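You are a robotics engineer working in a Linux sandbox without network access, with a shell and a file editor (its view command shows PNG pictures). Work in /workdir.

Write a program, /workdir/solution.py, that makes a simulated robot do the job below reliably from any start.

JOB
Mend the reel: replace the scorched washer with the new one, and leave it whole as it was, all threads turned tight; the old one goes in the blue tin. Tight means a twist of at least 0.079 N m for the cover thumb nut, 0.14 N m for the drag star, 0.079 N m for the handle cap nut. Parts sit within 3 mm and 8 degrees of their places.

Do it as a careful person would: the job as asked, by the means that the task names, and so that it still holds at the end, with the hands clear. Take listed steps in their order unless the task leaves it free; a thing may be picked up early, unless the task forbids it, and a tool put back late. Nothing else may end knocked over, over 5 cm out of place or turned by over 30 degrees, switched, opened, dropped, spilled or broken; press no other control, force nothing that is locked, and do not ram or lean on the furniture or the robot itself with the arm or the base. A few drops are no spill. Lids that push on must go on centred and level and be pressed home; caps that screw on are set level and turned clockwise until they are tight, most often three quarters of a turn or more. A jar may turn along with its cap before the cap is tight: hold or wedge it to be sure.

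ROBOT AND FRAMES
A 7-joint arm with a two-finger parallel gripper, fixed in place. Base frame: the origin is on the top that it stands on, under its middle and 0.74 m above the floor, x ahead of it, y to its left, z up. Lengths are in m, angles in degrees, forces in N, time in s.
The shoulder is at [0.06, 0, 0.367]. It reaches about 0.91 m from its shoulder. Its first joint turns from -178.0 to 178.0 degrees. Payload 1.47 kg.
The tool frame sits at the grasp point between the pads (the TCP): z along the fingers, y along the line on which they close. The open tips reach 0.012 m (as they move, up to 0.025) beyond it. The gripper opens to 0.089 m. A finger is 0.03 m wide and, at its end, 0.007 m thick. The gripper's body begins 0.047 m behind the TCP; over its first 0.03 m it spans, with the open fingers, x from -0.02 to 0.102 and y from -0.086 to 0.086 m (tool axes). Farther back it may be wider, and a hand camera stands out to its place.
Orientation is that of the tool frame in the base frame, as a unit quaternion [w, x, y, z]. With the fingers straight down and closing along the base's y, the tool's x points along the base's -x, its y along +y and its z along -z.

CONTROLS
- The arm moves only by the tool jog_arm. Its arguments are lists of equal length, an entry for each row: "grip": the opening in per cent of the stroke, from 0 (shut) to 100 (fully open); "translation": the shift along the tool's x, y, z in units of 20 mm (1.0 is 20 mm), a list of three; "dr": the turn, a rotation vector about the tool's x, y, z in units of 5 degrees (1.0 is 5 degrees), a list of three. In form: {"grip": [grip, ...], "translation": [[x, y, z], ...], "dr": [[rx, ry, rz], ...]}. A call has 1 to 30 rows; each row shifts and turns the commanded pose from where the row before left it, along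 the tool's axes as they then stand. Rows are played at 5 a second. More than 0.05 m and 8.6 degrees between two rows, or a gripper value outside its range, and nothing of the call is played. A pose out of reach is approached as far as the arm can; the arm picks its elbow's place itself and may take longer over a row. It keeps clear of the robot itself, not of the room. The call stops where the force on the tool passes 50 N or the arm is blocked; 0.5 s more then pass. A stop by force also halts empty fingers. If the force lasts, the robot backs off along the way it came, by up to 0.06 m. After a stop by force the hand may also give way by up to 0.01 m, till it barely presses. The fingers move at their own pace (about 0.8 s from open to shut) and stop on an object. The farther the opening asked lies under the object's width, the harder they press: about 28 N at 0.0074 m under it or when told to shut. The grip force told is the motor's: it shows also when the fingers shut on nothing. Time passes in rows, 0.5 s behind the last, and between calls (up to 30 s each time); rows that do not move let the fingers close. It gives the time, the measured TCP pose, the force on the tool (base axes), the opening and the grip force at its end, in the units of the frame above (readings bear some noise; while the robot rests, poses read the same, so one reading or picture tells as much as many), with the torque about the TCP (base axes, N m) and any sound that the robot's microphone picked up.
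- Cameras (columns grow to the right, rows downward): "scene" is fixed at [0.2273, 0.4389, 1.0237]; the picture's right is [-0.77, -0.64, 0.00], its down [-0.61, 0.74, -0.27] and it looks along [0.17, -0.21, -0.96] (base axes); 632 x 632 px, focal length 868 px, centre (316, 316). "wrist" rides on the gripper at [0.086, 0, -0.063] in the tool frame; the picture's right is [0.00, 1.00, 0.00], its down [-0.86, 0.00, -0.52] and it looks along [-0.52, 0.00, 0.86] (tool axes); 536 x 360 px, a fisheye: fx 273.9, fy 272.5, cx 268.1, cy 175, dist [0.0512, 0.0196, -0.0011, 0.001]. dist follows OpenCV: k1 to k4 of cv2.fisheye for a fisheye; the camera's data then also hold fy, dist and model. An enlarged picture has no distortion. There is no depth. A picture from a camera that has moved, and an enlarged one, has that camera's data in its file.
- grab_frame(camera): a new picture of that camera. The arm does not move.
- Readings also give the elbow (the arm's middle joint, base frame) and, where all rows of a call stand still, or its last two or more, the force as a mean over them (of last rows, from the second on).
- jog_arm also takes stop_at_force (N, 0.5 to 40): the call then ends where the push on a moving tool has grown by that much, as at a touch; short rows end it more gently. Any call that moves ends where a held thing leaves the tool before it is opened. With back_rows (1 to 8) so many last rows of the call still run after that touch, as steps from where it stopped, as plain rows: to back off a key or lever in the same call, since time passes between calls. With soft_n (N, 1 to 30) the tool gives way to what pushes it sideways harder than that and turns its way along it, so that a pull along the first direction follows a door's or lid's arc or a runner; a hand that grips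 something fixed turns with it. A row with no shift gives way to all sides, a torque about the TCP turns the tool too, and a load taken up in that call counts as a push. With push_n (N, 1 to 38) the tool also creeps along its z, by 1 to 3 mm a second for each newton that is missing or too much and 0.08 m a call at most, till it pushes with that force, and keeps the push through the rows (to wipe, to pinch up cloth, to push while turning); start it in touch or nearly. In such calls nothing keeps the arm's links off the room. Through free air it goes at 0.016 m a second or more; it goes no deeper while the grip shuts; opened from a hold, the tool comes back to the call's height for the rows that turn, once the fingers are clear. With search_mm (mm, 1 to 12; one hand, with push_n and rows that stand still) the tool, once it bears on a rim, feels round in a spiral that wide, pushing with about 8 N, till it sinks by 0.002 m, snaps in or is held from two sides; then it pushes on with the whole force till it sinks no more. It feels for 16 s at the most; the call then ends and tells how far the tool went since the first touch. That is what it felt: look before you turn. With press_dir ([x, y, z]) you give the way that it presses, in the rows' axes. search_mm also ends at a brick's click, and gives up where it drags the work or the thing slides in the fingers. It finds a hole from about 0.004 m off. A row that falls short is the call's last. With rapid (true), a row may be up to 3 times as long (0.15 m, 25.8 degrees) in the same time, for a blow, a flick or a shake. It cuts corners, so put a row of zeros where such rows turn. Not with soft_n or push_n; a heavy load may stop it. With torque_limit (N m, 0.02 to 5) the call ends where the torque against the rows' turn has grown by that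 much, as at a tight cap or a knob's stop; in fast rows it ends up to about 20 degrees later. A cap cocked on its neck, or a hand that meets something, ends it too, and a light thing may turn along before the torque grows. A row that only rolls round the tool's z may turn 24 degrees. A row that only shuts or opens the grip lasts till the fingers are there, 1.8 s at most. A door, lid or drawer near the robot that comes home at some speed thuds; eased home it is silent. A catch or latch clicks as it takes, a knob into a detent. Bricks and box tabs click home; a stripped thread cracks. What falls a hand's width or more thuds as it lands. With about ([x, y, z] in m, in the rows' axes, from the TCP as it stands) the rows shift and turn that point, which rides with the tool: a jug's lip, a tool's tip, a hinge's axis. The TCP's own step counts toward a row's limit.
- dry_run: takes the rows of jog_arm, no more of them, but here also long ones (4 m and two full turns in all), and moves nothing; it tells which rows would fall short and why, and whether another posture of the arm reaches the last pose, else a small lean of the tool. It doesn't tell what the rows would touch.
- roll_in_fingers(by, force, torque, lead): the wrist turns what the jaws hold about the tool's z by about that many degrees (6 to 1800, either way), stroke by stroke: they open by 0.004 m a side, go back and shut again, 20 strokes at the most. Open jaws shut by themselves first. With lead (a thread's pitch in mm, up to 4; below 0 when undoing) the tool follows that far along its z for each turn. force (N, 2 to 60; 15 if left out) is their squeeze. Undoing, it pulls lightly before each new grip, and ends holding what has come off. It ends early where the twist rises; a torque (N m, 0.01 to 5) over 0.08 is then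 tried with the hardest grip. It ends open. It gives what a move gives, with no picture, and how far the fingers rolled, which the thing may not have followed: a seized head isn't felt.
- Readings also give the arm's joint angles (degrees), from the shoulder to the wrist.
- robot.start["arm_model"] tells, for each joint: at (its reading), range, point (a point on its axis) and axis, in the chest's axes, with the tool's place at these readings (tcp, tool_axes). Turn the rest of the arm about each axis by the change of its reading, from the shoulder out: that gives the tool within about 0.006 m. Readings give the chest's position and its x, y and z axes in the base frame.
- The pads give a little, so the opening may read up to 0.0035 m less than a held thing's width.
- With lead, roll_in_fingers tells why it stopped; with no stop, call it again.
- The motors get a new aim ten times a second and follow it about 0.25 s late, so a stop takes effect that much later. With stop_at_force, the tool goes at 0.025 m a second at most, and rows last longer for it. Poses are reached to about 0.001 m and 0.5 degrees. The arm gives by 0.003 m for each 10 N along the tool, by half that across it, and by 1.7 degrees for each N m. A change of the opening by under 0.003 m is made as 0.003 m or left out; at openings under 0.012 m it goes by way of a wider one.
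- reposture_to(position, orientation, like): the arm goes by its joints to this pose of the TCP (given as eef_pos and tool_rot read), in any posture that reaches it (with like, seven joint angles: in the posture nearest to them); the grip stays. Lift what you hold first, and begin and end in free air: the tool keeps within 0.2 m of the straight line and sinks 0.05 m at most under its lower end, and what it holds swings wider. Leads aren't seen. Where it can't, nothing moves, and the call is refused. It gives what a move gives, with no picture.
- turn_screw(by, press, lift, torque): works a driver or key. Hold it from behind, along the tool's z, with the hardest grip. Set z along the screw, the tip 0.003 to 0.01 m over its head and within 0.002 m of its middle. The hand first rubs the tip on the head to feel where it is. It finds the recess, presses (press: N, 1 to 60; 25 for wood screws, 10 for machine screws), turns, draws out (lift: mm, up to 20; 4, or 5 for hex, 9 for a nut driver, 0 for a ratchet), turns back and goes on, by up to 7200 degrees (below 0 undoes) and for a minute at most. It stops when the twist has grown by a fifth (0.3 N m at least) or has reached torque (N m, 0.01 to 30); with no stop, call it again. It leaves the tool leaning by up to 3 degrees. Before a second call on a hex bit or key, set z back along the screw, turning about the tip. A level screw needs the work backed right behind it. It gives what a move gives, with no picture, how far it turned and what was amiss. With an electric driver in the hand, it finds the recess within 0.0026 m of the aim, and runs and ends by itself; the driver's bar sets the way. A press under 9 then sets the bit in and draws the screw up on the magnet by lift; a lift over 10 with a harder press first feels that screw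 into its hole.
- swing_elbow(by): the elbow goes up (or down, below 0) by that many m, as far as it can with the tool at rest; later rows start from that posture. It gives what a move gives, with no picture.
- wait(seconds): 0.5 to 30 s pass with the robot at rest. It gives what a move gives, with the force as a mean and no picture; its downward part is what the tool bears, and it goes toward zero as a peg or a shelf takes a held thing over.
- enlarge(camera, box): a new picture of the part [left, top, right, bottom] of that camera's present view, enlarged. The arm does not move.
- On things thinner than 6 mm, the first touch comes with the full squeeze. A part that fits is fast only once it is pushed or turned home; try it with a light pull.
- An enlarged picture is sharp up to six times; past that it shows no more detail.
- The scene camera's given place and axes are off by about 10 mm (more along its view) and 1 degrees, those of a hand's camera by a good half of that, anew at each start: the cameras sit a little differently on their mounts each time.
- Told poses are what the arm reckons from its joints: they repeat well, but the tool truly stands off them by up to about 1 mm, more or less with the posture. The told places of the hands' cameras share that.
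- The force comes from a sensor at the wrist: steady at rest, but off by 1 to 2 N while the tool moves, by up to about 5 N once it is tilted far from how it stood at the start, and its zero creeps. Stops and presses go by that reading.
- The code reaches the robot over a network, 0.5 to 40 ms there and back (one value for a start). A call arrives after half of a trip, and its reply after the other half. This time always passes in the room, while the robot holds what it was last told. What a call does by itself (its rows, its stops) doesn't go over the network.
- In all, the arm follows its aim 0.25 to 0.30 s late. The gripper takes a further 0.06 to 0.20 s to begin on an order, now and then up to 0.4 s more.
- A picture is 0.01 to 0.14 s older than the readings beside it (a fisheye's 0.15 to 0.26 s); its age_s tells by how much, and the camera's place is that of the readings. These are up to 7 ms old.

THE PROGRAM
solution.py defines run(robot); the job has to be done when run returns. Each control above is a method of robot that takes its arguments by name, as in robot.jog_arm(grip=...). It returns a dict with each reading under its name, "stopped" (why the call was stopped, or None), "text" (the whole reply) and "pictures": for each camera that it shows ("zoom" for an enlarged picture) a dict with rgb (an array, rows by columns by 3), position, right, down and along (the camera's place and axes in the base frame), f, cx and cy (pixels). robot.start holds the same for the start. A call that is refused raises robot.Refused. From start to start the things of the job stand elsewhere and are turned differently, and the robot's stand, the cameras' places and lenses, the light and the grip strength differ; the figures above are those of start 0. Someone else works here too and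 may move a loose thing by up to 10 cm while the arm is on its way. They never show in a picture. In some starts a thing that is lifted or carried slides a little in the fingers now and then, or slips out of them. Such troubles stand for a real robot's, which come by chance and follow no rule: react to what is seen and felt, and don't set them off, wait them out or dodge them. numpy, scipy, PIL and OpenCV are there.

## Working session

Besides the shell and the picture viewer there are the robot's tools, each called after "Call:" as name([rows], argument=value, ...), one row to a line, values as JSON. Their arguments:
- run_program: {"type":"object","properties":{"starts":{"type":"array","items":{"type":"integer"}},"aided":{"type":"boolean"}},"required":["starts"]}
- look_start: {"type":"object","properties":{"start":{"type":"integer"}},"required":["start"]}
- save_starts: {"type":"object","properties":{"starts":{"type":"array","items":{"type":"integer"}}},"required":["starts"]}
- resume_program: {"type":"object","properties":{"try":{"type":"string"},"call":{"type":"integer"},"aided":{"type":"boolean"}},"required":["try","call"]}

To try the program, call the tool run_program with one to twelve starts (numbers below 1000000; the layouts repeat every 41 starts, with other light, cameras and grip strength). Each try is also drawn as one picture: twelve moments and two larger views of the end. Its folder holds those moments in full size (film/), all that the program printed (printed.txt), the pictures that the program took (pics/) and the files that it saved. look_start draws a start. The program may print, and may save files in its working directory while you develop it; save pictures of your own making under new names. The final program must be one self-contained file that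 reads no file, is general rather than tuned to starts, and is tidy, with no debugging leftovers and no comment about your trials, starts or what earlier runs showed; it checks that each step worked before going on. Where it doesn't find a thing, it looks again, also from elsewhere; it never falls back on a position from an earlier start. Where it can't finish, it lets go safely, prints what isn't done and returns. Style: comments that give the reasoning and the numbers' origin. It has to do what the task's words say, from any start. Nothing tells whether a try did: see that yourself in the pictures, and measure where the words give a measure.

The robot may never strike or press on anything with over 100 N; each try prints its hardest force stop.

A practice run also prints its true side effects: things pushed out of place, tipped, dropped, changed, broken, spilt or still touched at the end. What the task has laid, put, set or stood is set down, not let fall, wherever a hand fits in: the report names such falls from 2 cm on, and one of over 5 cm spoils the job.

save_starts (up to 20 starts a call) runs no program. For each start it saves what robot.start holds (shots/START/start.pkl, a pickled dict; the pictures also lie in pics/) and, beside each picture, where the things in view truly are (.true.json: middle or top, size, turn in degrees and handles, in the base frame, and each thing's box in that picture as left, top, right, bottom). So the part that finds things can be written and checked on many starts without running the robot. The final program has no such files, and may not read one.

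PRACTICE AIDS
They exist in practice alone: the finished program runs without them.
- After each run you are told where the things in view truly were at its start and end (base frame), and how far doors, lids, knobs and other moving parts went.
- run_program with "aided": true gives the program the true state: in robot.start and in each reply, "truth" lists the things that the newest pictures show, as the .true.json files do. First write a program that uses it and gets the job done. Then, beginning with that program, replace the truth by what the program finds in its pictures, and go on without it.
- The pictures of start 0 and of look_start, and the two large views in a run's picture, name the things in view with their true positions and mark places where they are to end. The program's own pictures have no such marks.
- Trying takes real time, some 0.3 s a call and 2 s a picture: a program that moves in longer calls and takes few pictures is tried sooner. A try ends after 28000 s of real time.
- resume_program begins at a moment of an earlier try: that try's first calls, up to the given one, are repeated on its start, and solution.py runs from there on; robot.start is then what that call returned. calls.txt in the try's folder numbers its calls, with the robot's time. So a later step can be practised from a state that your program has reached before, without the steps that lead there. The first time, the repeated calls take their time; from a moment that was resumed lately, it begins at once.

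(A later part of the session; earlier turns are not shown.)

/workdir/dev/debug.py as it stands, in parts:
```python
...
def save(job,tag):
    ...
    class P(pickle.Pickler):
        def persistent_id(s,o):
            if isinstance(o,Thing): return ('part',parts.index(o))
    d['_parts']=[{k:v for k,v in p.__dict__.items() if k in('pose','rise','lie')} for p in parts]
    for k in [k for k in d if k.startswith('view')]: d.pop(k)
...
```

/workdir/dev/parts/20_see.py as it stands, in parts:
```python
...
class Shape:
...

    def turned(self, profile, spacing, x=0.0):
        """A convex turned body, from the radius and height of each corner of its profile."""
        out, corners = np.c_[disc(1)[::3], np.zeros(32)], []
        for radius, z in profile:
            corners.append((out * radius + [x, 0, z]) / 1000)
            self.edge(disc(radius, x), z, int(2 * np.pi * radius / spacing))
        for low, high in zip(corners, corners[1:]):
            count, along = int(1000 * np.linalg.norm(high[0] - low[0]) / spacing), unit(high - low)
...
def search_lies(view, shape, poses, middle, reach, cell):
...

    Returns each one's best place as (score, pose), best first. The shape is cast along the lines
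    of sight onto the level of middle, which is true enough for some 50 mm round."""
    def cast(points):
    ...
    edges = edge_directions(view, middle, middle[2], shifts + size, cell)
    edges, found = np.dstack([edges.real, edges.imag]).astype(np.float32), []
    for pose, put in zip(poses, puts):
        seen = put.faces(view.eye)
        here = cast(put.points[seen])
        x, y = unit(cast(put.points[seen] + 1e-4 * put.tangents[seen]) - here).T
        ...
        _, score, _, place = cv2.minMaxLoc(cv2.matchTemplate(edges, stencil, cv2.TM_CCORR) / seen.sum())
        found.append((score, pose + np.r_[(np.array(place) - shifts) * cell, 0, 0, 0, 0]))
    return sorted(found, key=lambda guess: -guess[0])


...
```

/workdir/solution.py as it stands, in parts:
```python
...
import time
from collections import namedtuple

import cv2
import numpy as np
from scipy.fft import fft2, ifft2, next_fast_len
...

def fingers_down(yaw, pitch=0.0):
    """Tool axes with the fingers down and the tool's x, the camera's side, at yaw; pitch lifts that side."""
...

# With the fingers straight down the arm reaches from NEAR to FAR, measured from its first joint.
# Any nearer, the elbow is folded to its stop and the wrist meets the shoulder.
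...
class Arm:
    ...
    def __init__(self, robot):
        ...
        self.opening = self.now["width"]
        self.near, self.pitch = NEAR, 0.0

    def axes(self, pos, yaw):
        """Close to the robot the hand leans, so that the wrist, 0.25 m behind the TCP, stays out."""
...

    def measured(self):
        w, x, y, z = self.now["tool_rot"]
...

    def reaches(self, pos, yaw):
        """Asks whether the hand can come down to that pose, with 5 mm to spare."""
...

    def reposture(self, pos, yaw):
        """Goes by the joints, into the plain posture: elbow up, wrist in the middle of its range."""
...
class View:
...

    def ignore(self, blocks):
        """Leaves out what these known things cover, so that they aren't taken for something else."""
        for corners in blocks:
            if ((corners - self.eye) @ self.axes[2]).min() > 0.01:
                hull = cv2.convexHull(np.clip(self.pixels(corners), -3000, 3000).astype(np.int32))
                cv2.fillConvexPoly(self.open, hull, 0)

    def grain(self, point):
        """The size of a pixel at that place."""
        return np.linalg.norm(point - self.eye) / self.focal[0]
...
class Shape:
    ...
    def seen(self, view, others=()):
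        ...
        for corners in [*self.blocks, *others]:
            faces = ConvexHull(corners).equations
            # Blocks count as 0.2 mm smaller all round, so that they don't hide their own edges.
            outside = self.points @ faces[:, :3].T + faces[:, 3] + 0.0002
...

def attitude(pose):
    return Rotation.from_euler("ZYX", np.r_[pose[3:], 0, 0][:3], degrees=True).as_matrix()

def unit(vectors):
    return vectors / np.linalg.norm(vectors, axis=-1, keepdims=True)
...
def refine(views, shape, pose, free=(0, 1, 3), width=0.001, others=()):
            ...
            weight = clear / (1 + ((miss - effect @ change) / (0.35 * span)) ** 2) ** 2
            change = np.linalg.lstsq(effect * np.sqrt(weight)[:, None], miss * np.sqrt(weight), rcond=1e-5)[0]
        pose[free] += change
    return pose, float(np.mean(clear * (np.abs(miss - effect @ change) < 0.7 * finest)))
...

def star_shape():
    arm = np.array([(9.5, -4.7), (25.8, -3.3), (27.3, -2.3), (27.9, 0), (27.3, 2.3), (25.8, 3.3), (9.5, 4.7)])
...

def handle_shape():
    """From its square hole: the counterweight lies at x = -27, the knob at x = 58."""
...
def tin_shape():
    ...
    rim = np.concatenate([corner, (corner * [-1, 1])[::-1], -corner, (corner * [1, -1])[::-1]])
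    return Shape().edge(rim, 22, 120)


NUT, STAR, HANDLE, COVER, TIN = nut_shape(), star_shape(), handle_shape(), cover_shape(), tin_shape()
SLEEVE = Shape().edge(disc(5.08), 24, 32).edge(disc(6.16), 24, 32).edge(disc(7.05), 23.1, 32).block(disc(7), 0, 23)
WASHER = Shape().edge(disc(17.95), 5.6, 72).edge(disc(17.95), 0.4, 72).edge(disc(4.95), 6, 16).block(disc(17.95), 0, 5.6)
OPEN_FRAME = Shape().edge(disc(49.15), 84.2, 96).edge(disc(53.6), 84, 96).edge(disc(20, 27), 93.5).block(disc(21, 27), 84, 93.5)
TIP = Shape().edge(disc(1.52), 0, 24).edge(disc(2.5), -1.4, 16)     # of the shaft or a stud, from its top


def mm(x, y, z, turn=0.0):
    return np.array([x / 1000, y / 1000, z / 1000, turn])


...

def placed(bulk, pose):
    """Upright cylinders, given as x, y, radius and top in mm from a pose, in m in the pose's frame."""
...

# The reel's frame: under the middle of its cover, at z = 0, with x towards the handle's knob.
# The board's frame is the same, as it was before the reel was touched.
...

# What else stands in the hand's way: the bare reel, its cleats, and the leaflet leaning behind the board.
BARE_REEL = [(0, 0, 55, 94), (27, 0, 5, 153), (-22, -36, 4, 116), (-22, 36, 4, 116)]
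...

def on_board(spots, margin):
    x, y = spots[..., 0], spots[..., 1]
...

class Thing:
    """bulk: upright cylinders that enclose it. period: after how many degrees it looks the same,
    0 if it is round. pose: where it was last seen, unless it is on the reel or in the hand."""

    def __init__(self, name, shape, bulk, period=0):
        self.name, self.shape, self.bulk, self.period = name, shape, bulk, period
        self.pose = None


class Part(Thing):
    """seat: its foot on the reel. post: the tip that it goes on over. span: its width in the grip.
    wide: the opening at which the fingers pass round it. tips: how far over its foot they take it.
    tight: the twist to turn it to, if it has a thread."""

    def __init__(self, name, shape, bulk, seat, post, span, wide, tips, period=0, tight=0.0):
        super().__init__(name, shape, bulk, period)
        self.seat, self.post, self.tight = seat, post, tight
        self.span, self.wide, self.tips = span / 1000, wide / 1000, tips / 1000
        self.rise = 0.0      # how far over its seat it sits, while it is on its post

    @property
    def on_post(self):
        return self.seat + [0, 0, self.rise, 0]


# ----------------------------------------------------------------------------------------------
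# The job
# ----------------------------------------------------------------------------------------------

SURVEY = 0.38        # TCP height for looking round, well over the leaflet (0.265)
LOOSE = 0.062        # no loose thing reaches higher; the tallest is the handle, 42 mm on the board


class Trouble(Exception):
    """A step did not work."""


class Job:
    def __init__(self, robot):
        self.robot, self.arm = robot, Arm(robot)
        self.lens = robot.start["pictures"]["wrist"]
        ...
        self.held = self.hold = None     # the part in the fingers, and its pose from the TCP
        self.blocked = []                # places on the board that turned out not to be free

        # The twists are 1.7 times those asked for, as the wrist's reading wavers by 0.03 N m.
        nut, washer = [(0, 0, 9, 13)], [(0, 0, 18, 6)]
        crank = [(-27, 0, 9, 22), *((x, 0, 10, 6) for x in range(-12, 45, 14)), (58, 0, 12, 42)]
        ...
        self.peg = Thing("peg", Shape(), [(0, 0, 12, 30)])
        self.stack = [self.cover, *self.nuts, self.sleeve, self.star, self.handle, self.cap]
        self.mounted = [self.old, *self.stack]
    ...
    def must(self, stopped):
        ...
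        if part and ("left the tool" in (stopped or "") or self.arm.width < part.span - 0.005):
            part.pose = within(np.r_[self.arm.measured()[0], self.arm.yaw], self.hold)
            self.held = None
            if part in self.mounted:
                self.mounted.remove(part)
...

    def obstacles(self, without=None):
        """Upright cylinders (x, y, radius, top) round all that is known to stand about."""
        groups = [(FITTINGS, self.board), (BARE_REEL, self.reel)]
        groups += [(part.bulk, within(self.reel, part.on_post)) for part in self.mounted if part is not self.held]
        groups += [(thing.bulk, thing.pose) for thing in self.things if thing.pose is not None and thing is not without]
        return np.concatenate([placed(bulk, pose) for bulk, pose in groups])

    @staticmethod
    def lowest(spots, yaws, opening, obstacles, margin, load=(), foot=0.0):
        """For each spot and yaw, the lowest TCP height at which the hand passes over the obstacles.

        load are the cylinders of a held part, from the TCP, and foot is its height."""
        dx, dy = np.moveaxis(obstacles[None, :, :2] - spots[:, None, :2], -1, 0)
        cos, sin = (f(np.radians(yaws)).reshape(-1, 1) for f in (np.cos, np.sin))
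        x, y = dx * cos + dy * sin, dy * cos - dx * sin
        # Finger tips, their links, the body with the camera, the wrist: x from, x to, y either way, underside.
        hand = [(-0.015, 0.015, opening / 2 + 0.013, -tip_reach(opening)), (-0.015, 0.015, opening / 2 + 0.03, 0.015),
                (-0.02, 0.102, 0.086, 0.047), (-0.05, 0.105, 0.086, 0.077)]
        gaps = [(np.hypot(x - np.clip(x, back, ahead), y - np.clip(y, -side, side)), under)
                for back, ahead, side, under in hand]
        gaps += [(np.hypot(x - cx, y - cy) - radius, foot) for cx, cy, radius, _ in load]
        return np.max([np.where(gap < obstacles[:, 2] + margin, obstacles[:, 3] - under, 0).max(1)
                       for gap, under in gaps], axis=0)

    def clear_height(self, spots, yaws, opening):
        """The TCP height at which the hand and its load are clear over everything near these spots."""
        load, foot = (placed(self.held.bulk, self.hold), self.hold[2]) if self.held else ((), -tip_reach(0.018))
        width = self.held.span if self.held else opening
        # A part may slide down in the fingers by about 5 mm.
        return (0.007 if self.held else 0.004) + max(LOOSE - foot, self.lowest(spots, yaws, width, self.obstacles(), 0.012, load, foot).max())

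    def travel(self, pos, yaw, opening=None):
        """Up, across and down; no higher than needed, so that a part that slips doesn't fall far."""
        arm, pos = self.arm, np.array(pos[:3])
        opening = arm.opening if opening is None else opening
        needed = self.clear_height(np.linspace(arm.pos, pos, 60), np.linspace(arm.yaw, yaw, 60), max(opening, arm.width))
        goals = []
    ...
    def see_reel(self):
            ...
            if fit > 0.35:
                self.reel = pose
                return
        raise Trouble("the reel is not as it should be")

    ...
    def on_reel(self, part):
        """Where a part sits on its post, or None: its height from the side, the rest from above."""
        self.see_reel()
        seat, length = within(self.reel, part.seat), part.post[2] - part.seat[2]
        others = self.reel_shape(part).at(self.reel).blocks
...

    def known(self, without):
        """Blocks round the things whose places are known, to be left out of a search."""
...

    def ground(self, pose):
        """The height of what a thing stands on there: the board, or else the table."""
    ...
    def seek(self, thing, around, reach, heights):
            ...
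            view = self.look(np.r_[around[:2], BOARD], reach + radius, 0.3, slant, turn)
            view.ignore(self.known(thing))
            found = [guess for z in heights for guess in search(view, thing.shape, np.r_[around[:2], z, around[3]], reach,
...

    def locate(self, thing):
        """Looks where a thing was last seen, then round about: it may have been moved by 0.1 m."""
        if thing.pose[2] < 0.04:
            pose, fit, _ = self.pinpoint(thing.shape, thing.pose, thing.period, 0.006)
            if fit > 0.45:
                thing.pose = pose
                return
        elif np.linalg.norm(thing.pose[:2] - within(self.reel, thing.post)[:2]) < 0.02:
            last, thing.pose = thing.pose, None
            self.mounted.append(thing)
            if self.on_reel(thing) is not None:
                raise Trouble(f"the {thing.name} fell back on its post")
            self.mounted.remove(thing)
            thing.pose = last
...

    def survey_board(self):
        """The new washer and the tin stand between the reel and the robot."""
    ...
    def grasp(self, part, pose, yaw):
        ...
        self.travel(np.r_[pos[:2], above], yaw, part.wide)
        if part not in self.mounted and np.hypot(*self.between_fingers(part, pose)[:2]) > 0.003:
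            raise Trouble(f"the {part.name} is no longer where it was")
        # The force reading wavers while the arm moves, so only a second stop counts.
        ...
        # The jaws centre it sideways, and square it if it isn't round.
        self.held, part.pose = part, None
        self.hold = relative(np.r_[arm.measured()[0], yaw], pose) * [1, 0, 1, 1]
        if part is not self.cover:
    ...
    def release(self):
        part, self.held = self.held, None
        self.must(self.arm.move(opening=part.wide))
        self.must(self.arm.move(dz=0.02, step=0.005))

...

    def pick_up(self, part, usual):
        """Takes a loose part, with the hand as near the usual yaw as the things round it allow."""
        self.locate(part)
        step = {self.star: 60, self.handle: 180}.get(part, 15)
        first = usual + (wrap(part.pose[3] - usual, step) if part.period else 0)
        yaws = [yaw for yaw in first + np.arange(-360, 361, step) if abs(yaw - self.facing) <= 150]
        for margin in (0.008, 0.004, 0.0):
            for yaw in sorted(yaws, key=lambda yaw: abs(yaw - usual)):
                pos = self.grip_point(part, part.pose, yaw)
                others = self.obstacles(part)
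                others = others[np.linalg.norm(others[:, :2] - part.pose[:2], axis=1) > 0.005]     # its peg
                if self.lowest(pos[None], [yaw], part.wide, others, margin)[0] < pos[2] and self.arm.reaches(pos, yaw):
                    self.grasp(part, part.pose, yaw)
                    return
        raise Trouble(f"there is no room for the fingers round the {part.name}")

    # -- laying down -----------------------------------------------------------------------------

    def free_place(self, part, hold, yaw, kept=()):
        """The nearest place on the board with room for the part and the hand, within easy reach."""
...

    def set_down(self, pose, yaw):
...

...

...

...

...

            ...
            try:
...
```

```bash
cd /workdir && cat > tmp/e2.py <<'EOF'
import sys; sys.path.insert(0,'/workdir/tmp')
from sub import *
# ---- head
sub('00','from collections import namedtuple\n','from collections import namedtuple\nfrom functools import lru_cache\nfrom itertools import product\n')
# ---- arm
between('10','def fingers_down(','# With the fingers straight','''def fingers_down(yaw, pitch=0.0, roll=0.0):
    """Tool axes with the fingers down and the tool's x, the camera's side, at yaw; pitch lowers that side."""
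    return Rotation.from_euler("ZYX", [yaw, pitch, roll + 180], degrees=True).as_matrix()


''')
sub('10','self.near, self.pitch = NEAR, 0.0','self.near, self.tilt = NEAR, (0, 0)')
between('10','    def axes(self, pos, yaw):','    def measured','''    def axes(self, pos, yaw, tilt=None):
        """Close to the robot the hand leans, so that the wrist, 0.25 m behind the TCP, stays out."""
        tilt = self.tilt if tilt is None else tilt
        x, y = (pos[:2] - PIVOT) / radius_of(pos)
        lean = 0.0 if any(tilt) else max(0.0, self.near - radius_of(pos)) / 0.25
        return Rotation.from_rotvec([-y * lean, x * lean, 0]).as_matrix() @ fingers_down(yaw, *tilt)

''')
between('10','    def reaches(self, pos, yaw):','    def reposture','''    def reaches(self, pos, yaw, tilt=(0, 0)):
        """Asks whether the hand can go over that pose, tilt there and come down, with 5 mm to spare."""
        at, rot, shifts, turns = self.pos, self.rot, [], []
        over = np.r_[pos[:2], pos[2] + 0.12]
        for aim, axes in (((at + over) / 2, fingers_down((self.yaw + yaw) / 2)), (over, self.axes(over, yaw, (0, 0))),
                          (over, self.axes(over, yaw, tilt)), (pos - [0, 0, 0.005], self.axes(pos, yaw, tilt))):
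            shifts.append((rot.T @ (aim - at) / 0.02).tolist())
            turns.append((np.degrees(Rotation.from_matrix(rot.T @ axes).as_rotvec()) / 5).tolist())
            at, rot = aim, axes
        return not self.robot.dry_run(grip=[60] * 4, translation=shifts, dr=turns).get("would fall short")

''')
# ---- see
between('20','    def ignore(self, blocks):','    def grain','''    def ignore(self, blocks):
        """Leaves out what these known things cover, and 2 mm more, lest they be taken for something else."""
        for corners in blocks:
            if ((corners - self.eye) @ self.axes[2]).min() > 0.01:
                hull = cv2.convexHull(np.clip(self.pixels(corners), -3000, 3000).astype(np.int32))
                cv2.fillConvexPoly(self.open, hull, 0)
                cv2.polylines(self.open, [hull], True, 0, 1 + int(0.004 / self.grain(corners[0])))

''')
sub('20','''    def turned(self, profile, spacing, x=0.0):
        """A convex turned body, from the radius and height of each corner of its profile."""
        out, corners = np.c_[disc(1)[::3], np.zeros(32)], []
        for radius, z in profile:
            corners.append((out * radius + [x, 0, z]) / 1000)
            self.edge(disc(radius, x), z, int(2 * np.pi * radius / spacing))
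''','''    def turned(self, profile, spacing, x=0.0, smooth=False):
        """A convex turned body, from the radius and height of each corner of its profile."""
        out = np.c_[disc(1)[::3], np.zeros(32)]
        corners = [(out * radius + [x, 0, z]) / 1000 for radius, z in profile]
        for radius, z in profile[-1:] if smooth else profile:
            self.edge(disc(radius, x), z, int(2 * np.pi * radius / spacing))
''')
sub('20','faces = ConvexHull(corners).equations\n','faces = planes(corners.tobytes())\n')
sub('20','''def attitude(pose):''','''@lru_cache(maxsize=1000)
def planes(corners):
    """The faces of a block, as outward normal and offset. Its corners come as bytes, to be cached."""
    return np.unique(ConvexHull(np.frombuffer(corners).reshape(-1, 3)).equations.round(7), axis=0)


def depth_in(corners, points):
    faces = planes(corners.tobytes())
    return -(points @ faces[:, :3].T + faces[:, 3]).max(1)


def attitude(pose):''')
sub('20','''    Returns each one's best place as (score, pose), best first. The shape is cast along the lines
    of sight onto the level of middle, which is true enough for some 50 mm round."""''','''    Returns each one's best score, and the place on middle's level where it has that. The shape is
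    cast onto that level along the lines of sight, which holds for some 50 mm round."""''')
sub('20','''    edges, found = np.dstack([edges.real, edges.imag]).astype(np.float32), []
    for pose, put in zip(poses, puts):
        seen = put.faces(view.eye)
''','''    edges, scores, places = np.dstack([edges.real, edges.imag]).astype(np.float32), [], []
    for pose, put in zip(poses, puts):
        seen = shape.faces((view.eye - pose[:3]) @ attitude(pose))
''')
sub('20','''        found.append((score, pose + np.r_[(np.array(place) - shifts) * cell, 0, 0, 0, 0]))
    return sorted(found, key=lambda guess: -guess[0])
''','''        scores.append(score)
        places.append(middle + np.r_[(np.array(place) - shifts) * cell, 0])
    return np.array(scores), np.array(places)


def meeting(eyes, points):
    """Where the lines of sight through these points come nearest to each other."""
    across = [np.eye(3) - np.outer(way, way) for way in unit(points - eyes)]
    return np.linalg.solve(sum(across), sum(plane @ eye for plane, eye in zip(across, eyes)))
''')
sub('20','''            change = np.linalg.lstsq(effect * np.sqrt(weight)[:, None], miss * np.sqrt(weight), rcond=1e-5)[0]
''','''            # The small extra term leaves alone what the edges don't tell, such as a round part's turn.
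            change = np.linalg.solve(effect.T * weight @ effect + 1e-8 * np.eye(len(free)), effect.T * weight @ miss)
''')
# ---- shapes
between('30','def star_shape():','def handle_shape','''def star_shape(heights=(9.3,)):
    arm = np.array([(9.5, -4.7), (25.8, -3.3), (27.3, -2.3), (27.9, 0), (27.3, 2.3), (25.8, 3.3), (9.5, 4.7)])
    star = Shape().edge(disc(4.9), 10, 24)
    for turn in range(0, 360, 60):
        outline = arm @ about_z(turn)[:2, :2].T
        star.block(outline, 3, 9.3)
        for z in heights:
            star.edge(outline, z, 24, closed=False)
    return star


''')
sub('30','''    return Shape().edge(rim, 22, 120)
''','''    return Shape().edge(rim, 22, 120)


def crank_shape():
    """The handle as it is seen from any side."""
    crank = Shape().turned([(8.5, 6), (8.5, 20.3), (7, 21.8)], 1.2, -27, smooth=True)
    crank.turned([(7.5, 11), (11.6, 21), (11.6, 29), (8.3, 41.6)], 1.2, 58, smooth=True).block(box(-35, 66, 7.7), 0, 6)
    for side, z in product((-1, 1), (0.3, 5.7)):
        crank.edge([(-31, 8 * side), (62, 7.2 * side)], z, 50, closed=False)
    return crank
''')
sub('30','''

def mm(x, y, z''','''
# A place where the jaws can take a part: its middle, the width there, and the hand's yaws in the part's axes.
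Grip = namedtuple("Grip", "middle span yaws")


class Body:
    """A part in the round, for when it has fallen.

    rests: the tilts at which it lies on a flat top; leans: those to try for when it is propped up.
    rights: the tilt from which it falls back upright. ends: 2 if either end may be up.
    period: after how many degrees about its own axis it looks the same, 0 if it is round."""

    def __init__(self, shape, grips, rests, leans, rights, ends=1, period=0):
        self.shape, self.grips, self.rests, self.rights, self.ends = shape, grips, rests, rights, ends
        self.corners, self.period = np.concatenate(shape.blocks), period
        self.middle = (self.corners.min(0) + self.corners.max(0)) / 2
        self.radius = np.linalg.norm(self.corners - self.middle, axis=1).max()
        turns = []
        for tilt in (*rests, *leans):
            if period == 360:
                turns += [(way, tilt, 0) for way in range(0, 360, 5)]
            else:
                ways = range(0, 360, 45 if period else 15) if tilt % 180 else (0,)
                turns += [(way, tilt, spin) for way in ways for spin in range(0, period or 1, 6)]
        # Each lie is a pose from a spot on the ground under the part's middle.
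        self.lies = np.array([[*-turn.apply(self.middle)[:2], -turn.apply(self.corners)[:, 2].min(),
                               *turn.as_euler("ZYX", degrees=True)]
                              for turn in Rotation.from_euler("ZXZ", turns, degrees=True)])


ALL_ROUND = range(0, 360, 15)
# A nut also rests on the cone under its top, at 129 degrees; the handle on its knob and weight, at 82.
NUT_BODY = Body(Shape().turned([(7.2, 0), (8.1, 0.8), (8.2, 3.6), (8.35, 10.3), (6.05, 12.8)], 1).edge(disc(3.6), 0, 32),
                [Grip((0, 0, 6.5), 15.6, ALL_ROUND)], (0, 90, 129, 180), (45, 108), rights=35)
SLEEVE_BODY = Body(Shape().turned([(6.16, 0), (7.05, 0.9), (7.05, 23.1), (6.16, 24)], 1).edge(disc(5.08), 0, 32)
                   .edge(disc(5.08), 24, 32), [Grip((0, 0, 12), 13.5, ALL_ROUND)], (0, 90), (35, 62), rights=6, ends=2)
WASHER_BODY = Body(Shape().turned([(17.95, 0.4), (17.95, 5.6)], 1.5).edge(disc(4.95), 0, 20).edge(disc(4.95), 6, 20),
                   [Grip((0, 0, 3), 35.8, ALL_ROUND)], (0,), (20, 40, 62, 88), rights=50, ends=2)
STAR_BODY = Body(star_shape((3.3, 9.3)).turned([(9.3, 0), (9.9, 0.8)], 1.5).block(disc(9.6), 0.8, 9.7).edge(disc(4.7), 0, 24),
                 [Grip((0, 0, 6.4), 55.8, range(30, 360, 60))], (0, 180), (24, 156, 75, 105), rights=77, period=60)
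HANDLE_BODY = Body(crank_shape(), [Grip((12, 0, 3), 15, (0, 180)), Grip((58, 0, 25), 23, ALL_ROUND)],
                   (0, 82, -82), (), rights=8, period=360)
COVER_BODY = Body(Shape().turned([(53.85, 0), (53.85, 20), (52, 21.8)], 3).turned([(11.3, 22), (11.4, 35.3), (10.1, 37.1)], 2),
                  [Grip((0, 0, 31), 22, ALL_ROUND)], (0,), (12, 27, 43), rights=20)


def mm(x, y, z''')
between('30','def placed(bulk, pose):',"# The reel's frame",'')
between('30',"# What else stands in the hand's way",'def on_board','''BARE_REEL = (Shape().block(disc(55), 18, 86).block(box(-28, 28, 5) + np.array([0, 55]), 18, 70).block(disc(21, 27), 86, 94)
             .block(disc(4.5, 27), 94, 153).block(disc(3, -22, -36), 86, 116).block(disc(3, -22, 36), 86, 116))
CLEATS = sum((Shape().block(box(55, 66, 23), 18, 35).at(mm(0, 0, 0, turn)) for turn in range(0, 360, 90)), Shape())
PLANK = Shape().block(list(product(BOARD_X, BOARD_Y)) * np.array(1000), 0, 1000 * BOARD)
# The leaflet leans back behind the board, 265 mm up over 193 mm; it is taken in steps, from its foot.
LEAFLET = Shape()
for back in range(0, 193, 8):
    LEAFLET.block(box(-400, 400, 4) + np.array([0, back + 4]), 0, 1.37 * (back + 8))


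''')
between('30','class Thing:',None,'''class Thing:
    """shape: what is seen of it from above. bulk: a shape whose blocks enclose it.

    period: after how many degrees it looks the same, 0 if it is round.
    pose: where it was last seen, unless it is on the reel or in the hand."""

    def __init__(self, name, shape, bulk, period=0):
        self.name, self.shape, self.bulk, self.period = name, shape, bulk, period
        self.pose = None


class Part(Thing):
    """seat: its foot on the reel. post: the tip that it goes on over. span: its width in the grip.
    wide: the opening at which the fingers pass round it. tips: how far over its foot they take it.
    tight: the twist to turn it to, if it has a thread."""

    def __init__(self, name, shape, body, seat, post, span, wide, tips, period=0, tight=0.0):
        super().__init__(name, shape, body.shape, period)
        self.body, self.seat, self.post, self.tight = body, seat, post, tight
        self.span, self.wide, self.tips = span / 1000, wide / 1000, tips / 1000
        self.rise = 0.0          # how far over its seat it sits, while it is on its post
        self.astray = False      # set until it is known to stand upright on the board again

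    @property
    def on_post(self):
        return self.seat + [0, 0, self.rise, 0]


# ----------------------------------------------------------------------------------------------
# Keeping clear
# ----------------------------------------------------------------------------------------------

def skin(blocks):
    """Points all over the blocks' faces."""
    points = list(blocks)
    for corners in blocks:
        spacing = max(0.0035, np.ptp(corners, axis=0).max() / 14)
        lines = [np.linspace(low, high, int((high - low) / spacing) + 2) for low, high in zip(corners.min(0), corners.max(0))]
        grid = np.stack(np.meshgrid(*lines), -1).reshape(-1, 3)
        depth = depth_in(corners, grid)
        points.append(grid[(depth > -1e-6) & (depth < spacing / 2)])
    return np.concatenate(points)


def hand_blocks(narrow, wide):
    """The hand, fingers down, from its TCP: first what the fingers sweep between two openings."""
    hand, inner, outer, tip = Shape(), 500 * narrow, 500 * wide, -1000 * tip_reach(narrow)
    for thick, low, high in ((8, tip, tip + 7), (13, tip + 7, 15), (30, 15, 47)):
        for side in (-1, 1):
            hand.block([(x, side * y) for x in (-15, 15) for y in (inner, outer + thick)], low, high)
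    # The body with the camera, the wrist, and the last joint but one, 76 mm off to any side.
    return (hand.block(box(-20, 102, 86), 47, 77).block(box(-50, 105, 86), 77, 110)
            .block(disc(50), 110, 205).block(disc(120), 205, 290).blocks)


class Terrain:
    """The heights of the blocks, each widened by margin, on a 1 mm grid round the robot."""

    SIZE = 2600

    def __init__(self, blocks, margin):
        self.tops = np.zeros((self.SIZE, self.SIZE), np.float32)
        for corners in sorted(blocks, key=lambda corners: corners[:, 2].max()):
            outline = 1000 * (corners[:, None, :2] + disc(margin)[::8]).reshape(-1, 2) + self.SIZE // 2
            cv2.fillConvexPoly(self.tops, cv2.convexHull(outline.round().astype(np.int32)), float(corners[:, 2].max()))

    def lowest(self, spots, cloud):
        """For each spot, the lowest TCP height at which these points, given from the TCP, are clear."""
        at, off = ((1000 * points[:, :2]).round().astype(np.int32) @ np.int32([1, self.SIZE]) for points in (spots, cloud))
        cells = (at + self.SIZE // 2 * (1 + self.SIZE))[:, None] + off
        return (self.tops.take(cells, mode="clip") - cloud[:, 2].astype(np.float32)).max(1)
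''')
# ---- job
between('40','        nut, washer = [(0','        self.stack =','''        self.cap = Part("handle cap nut", NUT, NUT_BODY, mm(27, 0, 144), SHAFT, 15.6, 22, 3, tight=0.135)
        self.handle = Part("handle", HANDLE, HANDLE_BODY, mm(27, 0, 138), SHAFT, 15, 23, 1, period=360)
        self.star = Part("drag star", STAR, STAR_BODY, mm(27, 0, 124), SHAFT, 50, 64, 3, period=60, tight=0.24)
        self.sleeve = Part("sleeve", SLEEVE, SLEEVE_BODY, mm(27, 0, 100), SHAFT, 13.5, 22, 11)
        self.nuts = [Part("cover thumb nut", NUT, NUT_BODY, stud - mm(0, 0, 9.1), stud, 15.6, 24, 2.5, tight=0.135)
                     for stud in STUDS]
        self.cover = Part("cover", COVER + cover_holes(), COVER_BODY, mm(0, 0, 84), SHAFT, 22, 30, 25, period=360)
        self.old = Part("scorched washer", WASHER, WASHER_BODY, mm(27, 0, 94), SHAFT, 35.8, 42, 1)
        self.new = Part("new washer", WASHER, WASHER_BODY, mm(27, 0, 94), SHAFT, 35.8, 44, 1)
        self.tin = Thing("tin", TIN, Shape().block(box(-51, 51, 41), 0, 22), period=180)
        self.peg = Thing("peg", Shape(), Shape().block(disc(12), 0, 12).block(disc(5), 12, 30))
''')
sub('40','''        self.blocked = []                # places on the board that turned out not to be free
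''','''        self.blocked = []                # blocks on places that turned out not to be free
        self.leaflet = 0.13              # how far to the reel's left the leaflet's foot is, at least
''')
sub('40','''            part.pose = within(np.r_[self.arm.measured()[0], self.arm.yaw], self.hold)
            self.held = None
''','''            part.pose = within(np.r_[self.arm.measured()[0], self.arm.yaw], self.hold)
            part.astray, self.held = True, None
''')
between('40','    def obstacles(self','    def travel(','''    def obstacles(self, without=None):
        """Blocks round what is known to stand on the board."""
        shapes = [CLEATS.at(self.board), BARE_REEL.at(self.reel)]
        shapes += [Shape().block(disc(28), 0, 10).at(within(self.reel, part.on_post)) if part is self.star
                   else part.bulk.at(within(self.reel, part.on_post)) for part in self.mounted if part is not self.held]
        shapes += [thing.bulk.at(thing.pose) for thing in self.things if thing.pose is not None and thing is not without]
        return [corners for shape in shapes for corners in shape.blocks]

    def terrain(self, margin, without=None, more=()):
        leaflet = LEAFLET.at(within(self.board, np.array([0, self.leaflet, 0, 0])))
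        return Terrain([*self.obstacles(without), *PLANK.at(self.board).blocks, *leaflet.blocks, *more], margin)

    def clear_height(self, spots, turns, opening):
        """The TCP height at which the hand and its load are clear at all these spots.

        turns are the hand's yaw, pitch and roll there, opening is what the fingers go to on the way."""
        blocks = hand_blocks(*sorted([self.arm.width, self.arm.width if self.held else opening]))
        cloud = skin(blocks + (self.held.bulk.at(self.hold).blocks if self.held else []))
        terrain, heights = self.terrain(0.012), []
        for spot, turn in zip(spots, turns):
            turned = cloud @ attitude(np.r_[spot, turn]).T
            heights += [terrain.lowest(spot[None], turned)[0], LOOSE - turned[:, 2].min()]
        # A part may slide down in the fingers by about 5 mm.
        return max(heights) + (0.007 if self.held else 0.004)

    def tilt_to(self, tilt):
        """Tilts the hand where it is, having risen as far as that needs."""
        arm = self.arm
        turns = np.linspace([arm.yaw, *arm.tilt], [arm.yaw, *tilt], 12)
        above = np.r_[arm.pos[:2], max(arm.pos[2], self.clear_height([arm.pos] * 12, turns, arm.opening))]
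        self.must(arm.move(above, step=0.015))
        arm.tilt = tuple(tilt)
        self.must(arm.move(above))

''')
sub('40','np.linspace(arm.yaw, yaw, 60), max(opening, arm.width))','np.linspace(arm.yaw, yaw, 60), opening)')
# ---- find
sub('50','''                self.reel = pose
                return
        raise Trouble("the reel is not as it should be")''','''                self.reel = pose
                return True
        return False''')
sub('50','''        self.see_reel()
        seat, length''','''        if not self.see_reel():
            return None
        seat, length''')
between('50','    def known(self','    def ground','')
sub('50','view.ignore(self.known(thing))','view.ignore(self.obstacles(thing))')
between('50','    def locate(self','    def survey_board','''    def locate(self, thing):
        """Looks where a thing was left, then round about: it may have been moved by 0.1 m."""
        if thing is self.tin or not thing.astray:
            pose, fit, _ = self.pinpoint(thing.shape, thing.pose, thing.period, 0.006)
            if fit > 0.45:
                thing.pose = pose
                return
        if thing is self.tin:
            thing.pose = self.seek(thing, thing.pose, 0.13, (BOARD, 0))
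        else:
            self.recover(thing)

''')
# ---- hold
sub('60','''        if part not in self.mounted and np.hypot(*self.between_fingers(part, pose)[:2]) > 0.003:
''','''        part.astray = part not in self.mounted
        if part.astray and np.hypot(*self.between_fingers(part, pose)[:2]) > 0.003:
''')
sub('60','''        self.held, part.pose = part, None
        self.hold = relative(''','''        self.held, part.pose, part.astray = part, None, False
        self.hold = relative(''')
sub('60','''        self.must(self.arm.move(opening=part.wide))
        self.must(self.arm.move(dz=0.02, step=0.005))''','''        self.must(self.arm.move(opening=self.arm.width + 0.009 if part.astray else part.wide))
        self.must(self.arm.move(dz=0.02, step=0.005))''')
between('60','    def pick_up(self','    # -- laying down','''    def pick_up(self, part, usual):
        """Takes a loose part, with the hand as near the usual yaw as the things round it allow."""
        self.locate(part)
        step = {self.star: 60, self.handle: 180}.get(part, 15)
        first = usual + (wrap(part.pose[3] - usual, step) if part.period else 0)
        yaws = [yaw for yaw in first + np.arange(-360, 361, step) if abs(yaw - self.facing) <= 150]
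        hand = skin(hand_blocks(part.span, part.wide))
        for margin in (0.008, 0.004):
            terrain = self.terrain(margin, part)
            for yaw in sorted(yaws, key=lambda yaw: abs(yaw - usual)):
                pos = self.grip_point(part, part.pose, yaw)
                if terrain.lowest(pos[None], hand @ about_z(yaw).T)[0] < pos[2] and self.arm.reaches(pos, yaw):
                    self.grasp(part, part.pose, yaw)
                    return
        self.recover(part, cramped=True)
        raise Trouble(f"the {part.name} had to be moved to make room for the fingers")

''')
between('60','    def free_place(self','    def set_down','''    def free_place(self, part, hold, turn, opening, margin, kept=()):
        """Where the TCP has to be for a part to rest on the board, with room for it and for the hand.

        turn is the hand's yaw, pitch and roll. Returns None if there is no such place in easy reach."""
        rot = attitude(np.r_[0, 0, 0, turn])
        load = skin(part.bulk.at(hold).blocks) @ rot.T
        cloud = np.r_[skin(hand_blocks(part.span, opening)) @ rot.T, load]
        middle, height = (load.min(0) + load.max(0))[:2] / 2, BOARD - cloud[:, 2].min()
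        outline = (load[ConvexHull(load[:, :2]).vertices, :2] - middle) @ about_z(self.board[3])[:2, :2]
        grid = np.array(list(product(np.arange(*BOARD_X, 0.006), np.arange(*BOARD_Y, 0.006))))
        grid = grid[on_board(grid[:, None] + outline, 0.011 + margin).all(1)]
        spots = grid @ about_z(self.board[3])[:2, :2].T + self.board[:2]
        spots = spots[(radius_of(spots) > NEAR + 0.005) & (radius_of(spots) < FAR - 0.03)]
        spots = spots[self.terrain(margin, more=[*self.blocked, *kept]).lowest(spots - middle, cloud) < height + 0.0002]
        if not len(spots):
            return None
        # Best are near places, reached without crossing the reel, from which a shift by 0.1 m
        # doesn't take a part out of reach.
        way, reach = spots - within(self.reel, part.post)[:2], radius_of(spots)
        cost = np.linalg.norm(way, axis=1) - unit(way) @ (about_z(self.reel[3]) @ part.post[:3])[:2] \\
            + np.abs(reach - np.clip(reach, NEAR + 0.02, FAR - 0.1))
        return np.r_[spots[np.argmin(cost)] - middle, height]

    def kept_free(self):
        """Blocks on the room that is needed later: for the fingers at the new washer, and for the cover."""
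        kept = [] if self.new.pose is None else Shape().block(disc(36), -12, -2).at(self.new.pose).blocks
        if self.cover in self.mounted:
            place = self.free_place(self.cover, mm(0, 0, -50), [self.facing], self.cover.wide, 0.009, kept)
            kept += [] if place is None else Shape().block(disc(58), 0, 10).at(np.r_[place[:2], BOARD, 0]).blocks
        return kept

''')
between('60','    def lay_down(self):','    # -- threads','''    def lay_down(self):
        """Lays the held part on the board, turned as it sits on the reel if the wrist can do that."""
        part = self.held
        usual = self.facing + np.clip(wrap(180 - self.hold[3]), -120, 120) if part.period == 360 else self.arm.yaw
        kept = self.kept_free()
        for yaw, kept in [(usual, kept)] * 2 + [(usual, []), (self.facing, []), (self.facing + 90, [])]:
            place = self.free_place(part, self.hold, [yaw], part.wide, 0.009, kept)
            if place is not None:
                pose = np.r_[within(np.r_[place, yaw], self.hold)[:2], BOARD, yaw + self.hold[3]]
                note(f"place {part.name} {relative(self.board, pose)}")
                if self.set_down(pose, yaw):
                    return
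                self.blocked += Shape().block(disc(40), 0, 40).at(pose).blocks
        raise Trouble(f"the {part.name} could not be laid down")

''')
sub('60','''        self.see_reel()
        post, seat =''','''        if not self.see_reel():
            raise Trouble("the reel is not as it should be")
        post, seat =''')
between('60','    def free_hand(self):','    def persist','''    def let_down(self):
        """Lowers the held part where it is till it bears, and lets go."""
        self.held.astray = True
        for _ in range(3):
            self.feel_to(0, 2.5, 0.005)
        self.held.pose = np.r_[self.arm.pos, 0]
        self.release()

    def free_hand(self):
        """Leaves a held part on its thread, or else lays it on the board, and rises clear."""
        arm = self.arm
        arm.near = NEAR
        if self.held in self.mounted:
            self.release()
        elif self.held and self.held.astray:
            self.let_down()
        elif self.held:
            if np.linalg.norm(arm.pos[:2] - self.reel[:2]) < 0.05:
                self.lift_off()
            self.lay_down()
        # If the arm is folded too tightly to rise, the hand leans further out.
        for arm.near in (NEAR, NEAR + 0.04, NEAR + 0.08):
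            if not arm.move(np.r_[arm.pos[:2], max(arm.pos[2], 0.25)], step=0.015):
                break
        arm.near = NEAR
        if any(arm.tilt):
            self.tilt_to((0, 0))

''')
sub('60','for attempt in range(7):','for attempt in range(10):')
sub('60','''    # -- the whole ----''','''@@FALLEN@@
    # -- the whole ----''')
t=open(F('60')).read(); a,b=t.split('@@FALLEN@@\n'); open(F('60'),'w').write(a); open(P+'68_whole.py','w').write(b)
EOF
python3 tmp/e2.py && cat > dev/parts/65_fallen.py <<'EOF'
    # -- parts that have fallen --------------------------------------------------------------------

    def outward(self, spot):
        """The camera's turns for looking at a spot, first those from which the reel hides it least."""
        x, y, _, _ = relative(self.reel, np.r_[spot[:3], 0])
        away = np.degrees(np.arctan2(-y, -x)) if np.hypot(x, y) > 0.01 else 0
        return sorted(range(-150, 151, 50), key=lambda turn: abs(wrap(turn - away)))

    def examine(self, part, spot):
        """How a part lies near that spot on the ground, from three close looks; None if it isn't there."""
        body, middle = part.body, spot + [0, 0, 0.01]
        reach, cell = 0.013 + 0.15 * body.radius, max(0.0004, body.radius / 60)
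        views = [self.look(middle, body.radius + reach, max(0.13, 3 * body.radius), slant, turn)
                 for turn, slant in zip(self.outward(spot), (None, 28, 28))]
        others = [corners for corners in self.obstacles(part) if np.linalg.norm(corners.mean(0) - spot) < 0.15]
        lies = body.lies + np.r_[spot, 0, 0, 0]
        scores, places = zip(*(search_lies(view, body.shape, lies, middle, reach, cell) for view in views))
        best, found = 0, None
        for index in np.argsort(-sum(scores))[:10]:
            shift = meeting(np.array([view.eye for view in views]), np.array(places)[:, index]) - middle
            pose = lies[index] + np.r_[shift, 0, 0, 0]
            for width in (0.002, 0.001):
                pose, fit = refine(views, body.shape, pose, range(6), width, others)
            # Of the lies that fit, the one that explains the most edges is the true one.
            put = body.shape.at(pose)
            worth = (fit - 0.3) * sum(put.seen(view, others).sum() for view in views)
            note(f"    lie {sum(scores)[index] / 3:.2f} {fit:.2f} {worth:.0f} tilt {tilt_of(pose):.0f} z {put.points[:, 2].min() * 1e3:.0f}")
            if fit > 0.42 and worth > best and put.points[:, 2].min() > self.ground(pose[:4]) - 0.02:
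                best, found = worth, pose
        return found

    def comb(self, part):
        """Searches the reel's top, the board and the table, square by square from where a part was lost."""
        body, last = part.body, relative(self.board, part.pose[:4])[:2]
        squares = sorted(product(range(-4, 5), range(-3, 3)), key=lambda square: np.linalg.norm(0.09 * np.array(square) - last))
        top = 0.106 if self.cover in self.mounted else 0.084
        self.searches += 1
        for x, y in squares[:26]:
            middle = within(self.board, mm(90 * x, 90 * y, 0))[:3]
            if radius_of(middle) > FAR + 0.06:
                continue
            corners = np.array(list(product((x - 0.6, x + 0.6), (y - 0.6, y + 0.6)))) * 0.09
            heights = set(np.where(on_board(corners, 0), BOARD, 0)) if x or y else {top}
            radius = 0.065 + 0.8 * body.radius
            view = self.look(middle + [0, 0, max(heights)], radius, 2.6 * radius, turn=self.outward(middle)[self.searches % 3])
            fingers = [corners @ about_z(self.arm.yaw).T + self.arm.pos for corners in hand_blocks(*[self.arm.width] * 2)[:4]]
            view.ignore([corners for corners in self.obstacles(part) if corners[:, 2].max() > max(heights) + 0.003] + fingers)
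            guesses = []
            for z in heights:
                lies = body.lies + np.r_[middle[:2], z, 0, 0, 0]
                scores, places = search_lies(view, body.shape, lies, middle + [0, 0, z + 0.01], 0.055, max(0.0007, body.radius / 40))
                guesses += [(score, place - [0, 0, 0.01]) for score, place in zip(scores, places)]
            tried = []
            for score, spot in sorted(guesses, key=lambda guess: -guess[0]):
                if score > 0.2 and len(tried) < 2 and all(np.linalg.norm(spot[:2] - other) > body.radius for other in tried):
                    tried.append(spot[:2])
                    note(f"  comb {part.name} {x},{y} {score:.2f} {relative(self.board, np.r_[spot, 0])[:3] * 1e3}")
                    pose = self.examine(part, spot)
                    if pose is not None:
                        return pose
        raise Trouble(f"the {part.name} was not found")

    @staticmethod
    def best_release(body, corners, hand, slant, pad):
        """The hand's pitch for letting go of a part that would be upright at the pitch slant.

        corners are the part's, from its grip; pad is where that lies in the hand. Returns a cost too.
        A finger's corner may reach the board first, and the part then falls the rest."""
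        pitch = np.arange(PITCHES[0], PITCHES[1] + 1, 2)
        tilt = np.abs(wrap(pitch - slant, 360 / body.ends))

        def under(points, angle):
            return (np.outer(np.cos(np.radians(angle)), points[:, 2]) - np.outer(np.sin(np.radians(angle)), points[:, 0])).min(1)

        fall = np.maximum(0, under(pad[None], pitch) + under(corners, pitch - slant) - under(hand, pitch))
        rests = np.abs(tilt[:, None] - np.abs(body.rests)).min(1) < 8
        cost = np.where(tilt <= body.rights, 25 * tilt / body.rights, np.where(rests, 100 + tilt, np.inf)) \
            + np.where(fall < 0.011, 2500 * fall, np.inf) + 0.05 * np.abs(pitch)
        return cost.min(), pitch[np.argmin(cost)]

    def ways_to_take(self, part, pose):
        """Hand poses for taking a part as it lies, best first, with their grip and the pitch for letting go.

        The hand pitches about the line between its pads, and that turns the part upright."""
        body, ways = part.body, []
        terrains = [(self.terrain(margin, part), cost) for margin, cost in ((0.007, 0), (0.003, 12), (0.001, 35))]
        for grip in body.grips:
            middle, span = np.array(grip.middle) / 1000, grip.span / 1000
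            blocks = hand_blocks(span, span + 0.008)
            hand, outline = skin(blocks), np.concatenate(blocks)
            # The grip's middle may be up to 11 mm aside on the pads, and 1 to 8 mm up from their tips.
            pads = np.array([(x, 0, z - 1000 * tip_reach(span)) for x in (-11, -8, -4, 0, 4, 8, 11) for z in (1, 2.5, 5, 8)]) / 1000
            bites = np.minimum(0.015 - np.abs(pads[:, 0]), pads[:, 2] + tip_reach(span))
            for spin, slant in product(grip.yaws, range(-180, 180, 5)):
                rot = attitude(pose) @ attitude([0, 0, 0, spin, slant])
                if -rot[2, 0] > np.sin(np.radians(PITCHES[1])) or rot[2, 0] > np.sin(np.radians(-PITCHES[0])) or rot[2, 2] < 0.45:
                    continue
                yaw, pitch, roll = Rotation.from_matrix(rot).as_euler("ZYX", degrees=True)
                yaw = self.facing + wrap(yaw - self.facing)
                if abs(roll) > 46 or abs(yaw - self.facing) > 150:
                    continue
                spots, cloud = pose[:3] + attitude(pose) @ middle - pads @ rot.T, hand @ rot.T
                room = np.min([np.where(terrain.lowest(spots, cloud) < spots[:, 2] - 0.0006, cost, np.inf)
                               for terrain, cost in terrains], axis=0)
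                for spot, pad, bite, cramped in zip(spots, pads, bites, room):
                    if cramped < np.inf:
                        cost, release = self.best_release(body, (body.corners - middle) @ about_z(spin), outline, slant, pad)
                        cost += cramped + 5000 * max(0, 0.005 - bite) + 0.3 * abs(roll) + 0.1 * abs(pitch) + 0.02 * abs(yaw - self.facing)
                        ways.append((cost, np.r_[spot, yaw, pitch, roll], span, release))
        # Each attitude is offered once, and only if the hand misses the rest of the part.
        own, offered = body.shape.at(pose).blocks, set()
        for cost, hand, span, release in sorted(ways, key=lambda way: way[0]):
            if cost < np.inf and tuple(hand[3:]) not in offered and len(offered) < 40:
                cloud = skin(hand_blocks(span, span + 0.008)) @ attitude(hand).T + hand[:3]
                if all(depth_in(corners, cloud).max() < 0.0012 for corners in own):
                    offered.add(tuple(hand[3:]))
                    note(f"  way {cost:.0f} {np.r_[hand[3] - self.facing, hand[4:]]} span {span} release {release}")
                    yield hand, span, release

    def fetch(self, part, pose):
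        """Takes a part as it lies and lifts it; returns the pitch at which to let it go."""
        arm = self.arm
        for hand, span, release in self.ways_to_take(part, pose):
            if arm.reaches(hand[:3], hand[3], hand[4:]):
                break
        else:
            raise Trouble(f"the {part.name} lies where the hand can't get at it")
        # The hand comes down in the plane of its pads.
        closing = attitude(hand)[:, 1]
        up = unit(np.array([0, 0, 1]) - closing[2] * closing)
        start = hand[:3] + up * (0.012 + 1.2 * min(part.body.radius, 0.025))
        self.travel(np.r_[start[:2], max(start[2] + 0.04, self.clear_height([start], [hand[3]], span + 0.008))], hand[3], span + 0.008)
        self.tilt_to(hand[4:])
        for goal, step in ((start, 0.005), (hand[:3], 0.002)):
            if all(self.feel([(goal, arm.yaw, arm.opening)], step=step, stop_at_force=3)
                   and arm.pos[2] > goal[2] + 0.002 for _ in range(2)):
                raise Trouble(f"the fingers met something beside the {part.name}")
        self.must(arm.move(opening=0))
        show(self, "fetch")
        if abs(arm.width - span) > 0.003:
            arm.move(opening=span + 0.008)
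            raise Trouble(f"the fingers did not close on the {part.name}")
        turn = Rotation.from_matrix(attitude(hand).T @ attitude(pose)).as_euler("ZYX", degrees=True)
        self.held, self.hold, part.pose = part, np.r_[(pose[:3] - arm.pos) @ attitude(hand), turn], None
        if all(self.feel([(start, arm.yaw, 0)], step=0.003, stop_at_force=4) for _ in range(4)):
            raise Trouble(f"the {part.name} is stuck")
        self.tilt_to((0, 0))
        return release

    def stand_up(self, pitch):
        """Sets the held part down in the open, with the hand at that pitch. Returns the spot."""
        arm, part, kept = self.arm, self.held, self.kept_free()
        yaws = sorted(self.facing + np.arange(-150, 151, 30), key=lambda yaw: abs(yaw - arm.yaw))
        for (margin, kept), yaw in product(((0.025, kept), (0.025, []), (0.01, [])), yaws):
            place = self.free_place(part, self.hold, [yaw, pitch], arm.width + 0.009, margin, kept)
            if place is not None and arm.reaches(place, yaw, (pitch, 0)):
                break
        else:
            raise Trouble(f"there is no room to stand the {part.name} up")
        note(f"  stand {margin} {yaw - self.facing:.0f} {pitch} {relative(self.board, np.r_[place, 0])[:3] * 1e3}")
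        self.travel(np.r_[place[:2], max(place[2] + 0.04, self.clear_height([place], [yaw], 0))], yaw)
        self.tilt_to((pitch, 0))
        self.feel_to(place[2] + 0.006, 3, 0.005)
        for _ in range(3):
            if not self.feel_to(place[2] - 0.003, 2) or arm.pos[2] < place[2] + 0.002:
                break
        show(self, f"stood {(arm.pos[2] - place[2]) * 1e3:.1f}")
        spot = place + attitude([0, 0, 0, yaw, pitch]) @ (self.hold[:3] + attitude(self.hold) @ part.body.middle)
        part.pose = np.r_[spot[:2], BOARD, 0]
        self.release()
        self.free_hand()
        # Tilting leaves the arm in an odd posture.
        self.hover(self.reel[:2])

    def recover(self, part, cramped=False):
        """Finds a part that has fallen or was moved, and leaves it upright on the board."""
        part.astray = True
        if np.linalg.norm(part.pose[:2] - self.reel[:2]) < 0.1 and part.pose[2] > part.seat[2]:
            last, part.pose = part.pose, None
            self.mounted.append(part)
            if self.on_reel(part) is not None:
                part.astray = False
                raise Trouble(f"the {part.name} fell back on its post")
            self.mounted.remove(part)
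            part.pose = last
        for _ in range(6):
            self.free_hand()
            self.must(self.arm.move(opening=Arm.STROKE))
            pose = self.examine(part, part.pose[:3]) if part.pose[2] == BOARD else None
            pose = self.comb(part) if pose is None else pose
            middle = pose[:3] + attitude(pose) @ part.body.middle
            part.pose, tilt = np.r_[middle[:2], BOARD, 0], abs(wrap(tilt_of(pose), 360 / part.body.ends))
            found(self, part, pose)
            if tilt < 5 and abs(middle[2] - part.body.middle[2] - BOARD) < 0.0025 and not cramped:
                upright = np.r_[(pose[:3] if part.period else middle)[:2], BOARD, pose[3]]
                part.pose, part.astray = self.seek(part, upright, 0.01, (BOARD,)) if part is self.cover else upright, False
                self.locate(part)
                return
            self.leaflet = max(self.leaflet, relative(self.board, part.pose)[1] + 0.02)
            self.stand_up(self.fetch(part, pose))
            cramped = False
        raise Trouble(f"the {part.name} could not be set upright")
EOF
python3 - <<'EOF'
import sys; sys.path.insert(0,'/workdir/tmp')
from sub import *
sub('20','''def unit(vectors):''','''def tilt_of(pose):
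    return np.degrees(np.arccos(np.clip(attitude(pose)[2, 2], -1, 1)))


def unit(vectors):''')
sub('40','''LOOSE = 0.062 ''','''PITCHES = (-62, 52)  # beyond these the wrist or the camera would be lower than the finger tips
LOOSE = 0.062 ''')
sub('40','''        self.leaflet = 0.13 ''','''        self.searches = -1               # each search for a lost part looks from other sides than the last
        self.leaflet = 0.13 ''')
open('/workdir/dev/debug.py','a').write('''def found(job,part,pose):
    m=pose[:3]+attitude(pose)@part.body.middle
    note(f"FOUND {part.name} c={_calls[0]} {relative(job.board,np.r_[m,0])[:3]*1e3} tilt {tilt_of(pose):.0f} base {m}")
    if not any(job.arm.tilt): save(job,f'f{_calls[0]}')
''')
t=open('/workdir/dev/debug.py').read().replace("if k in('pose','rise','lie')","if k in('pose','rise','astray')"); open('/workdir/dev/debug.py','w').write(t)
EOF
python3 tmp/mk.py dev/r1.py && python3 -m pyflakes solution.py | head
```

```text
python3.13: No module named pyflakes
```

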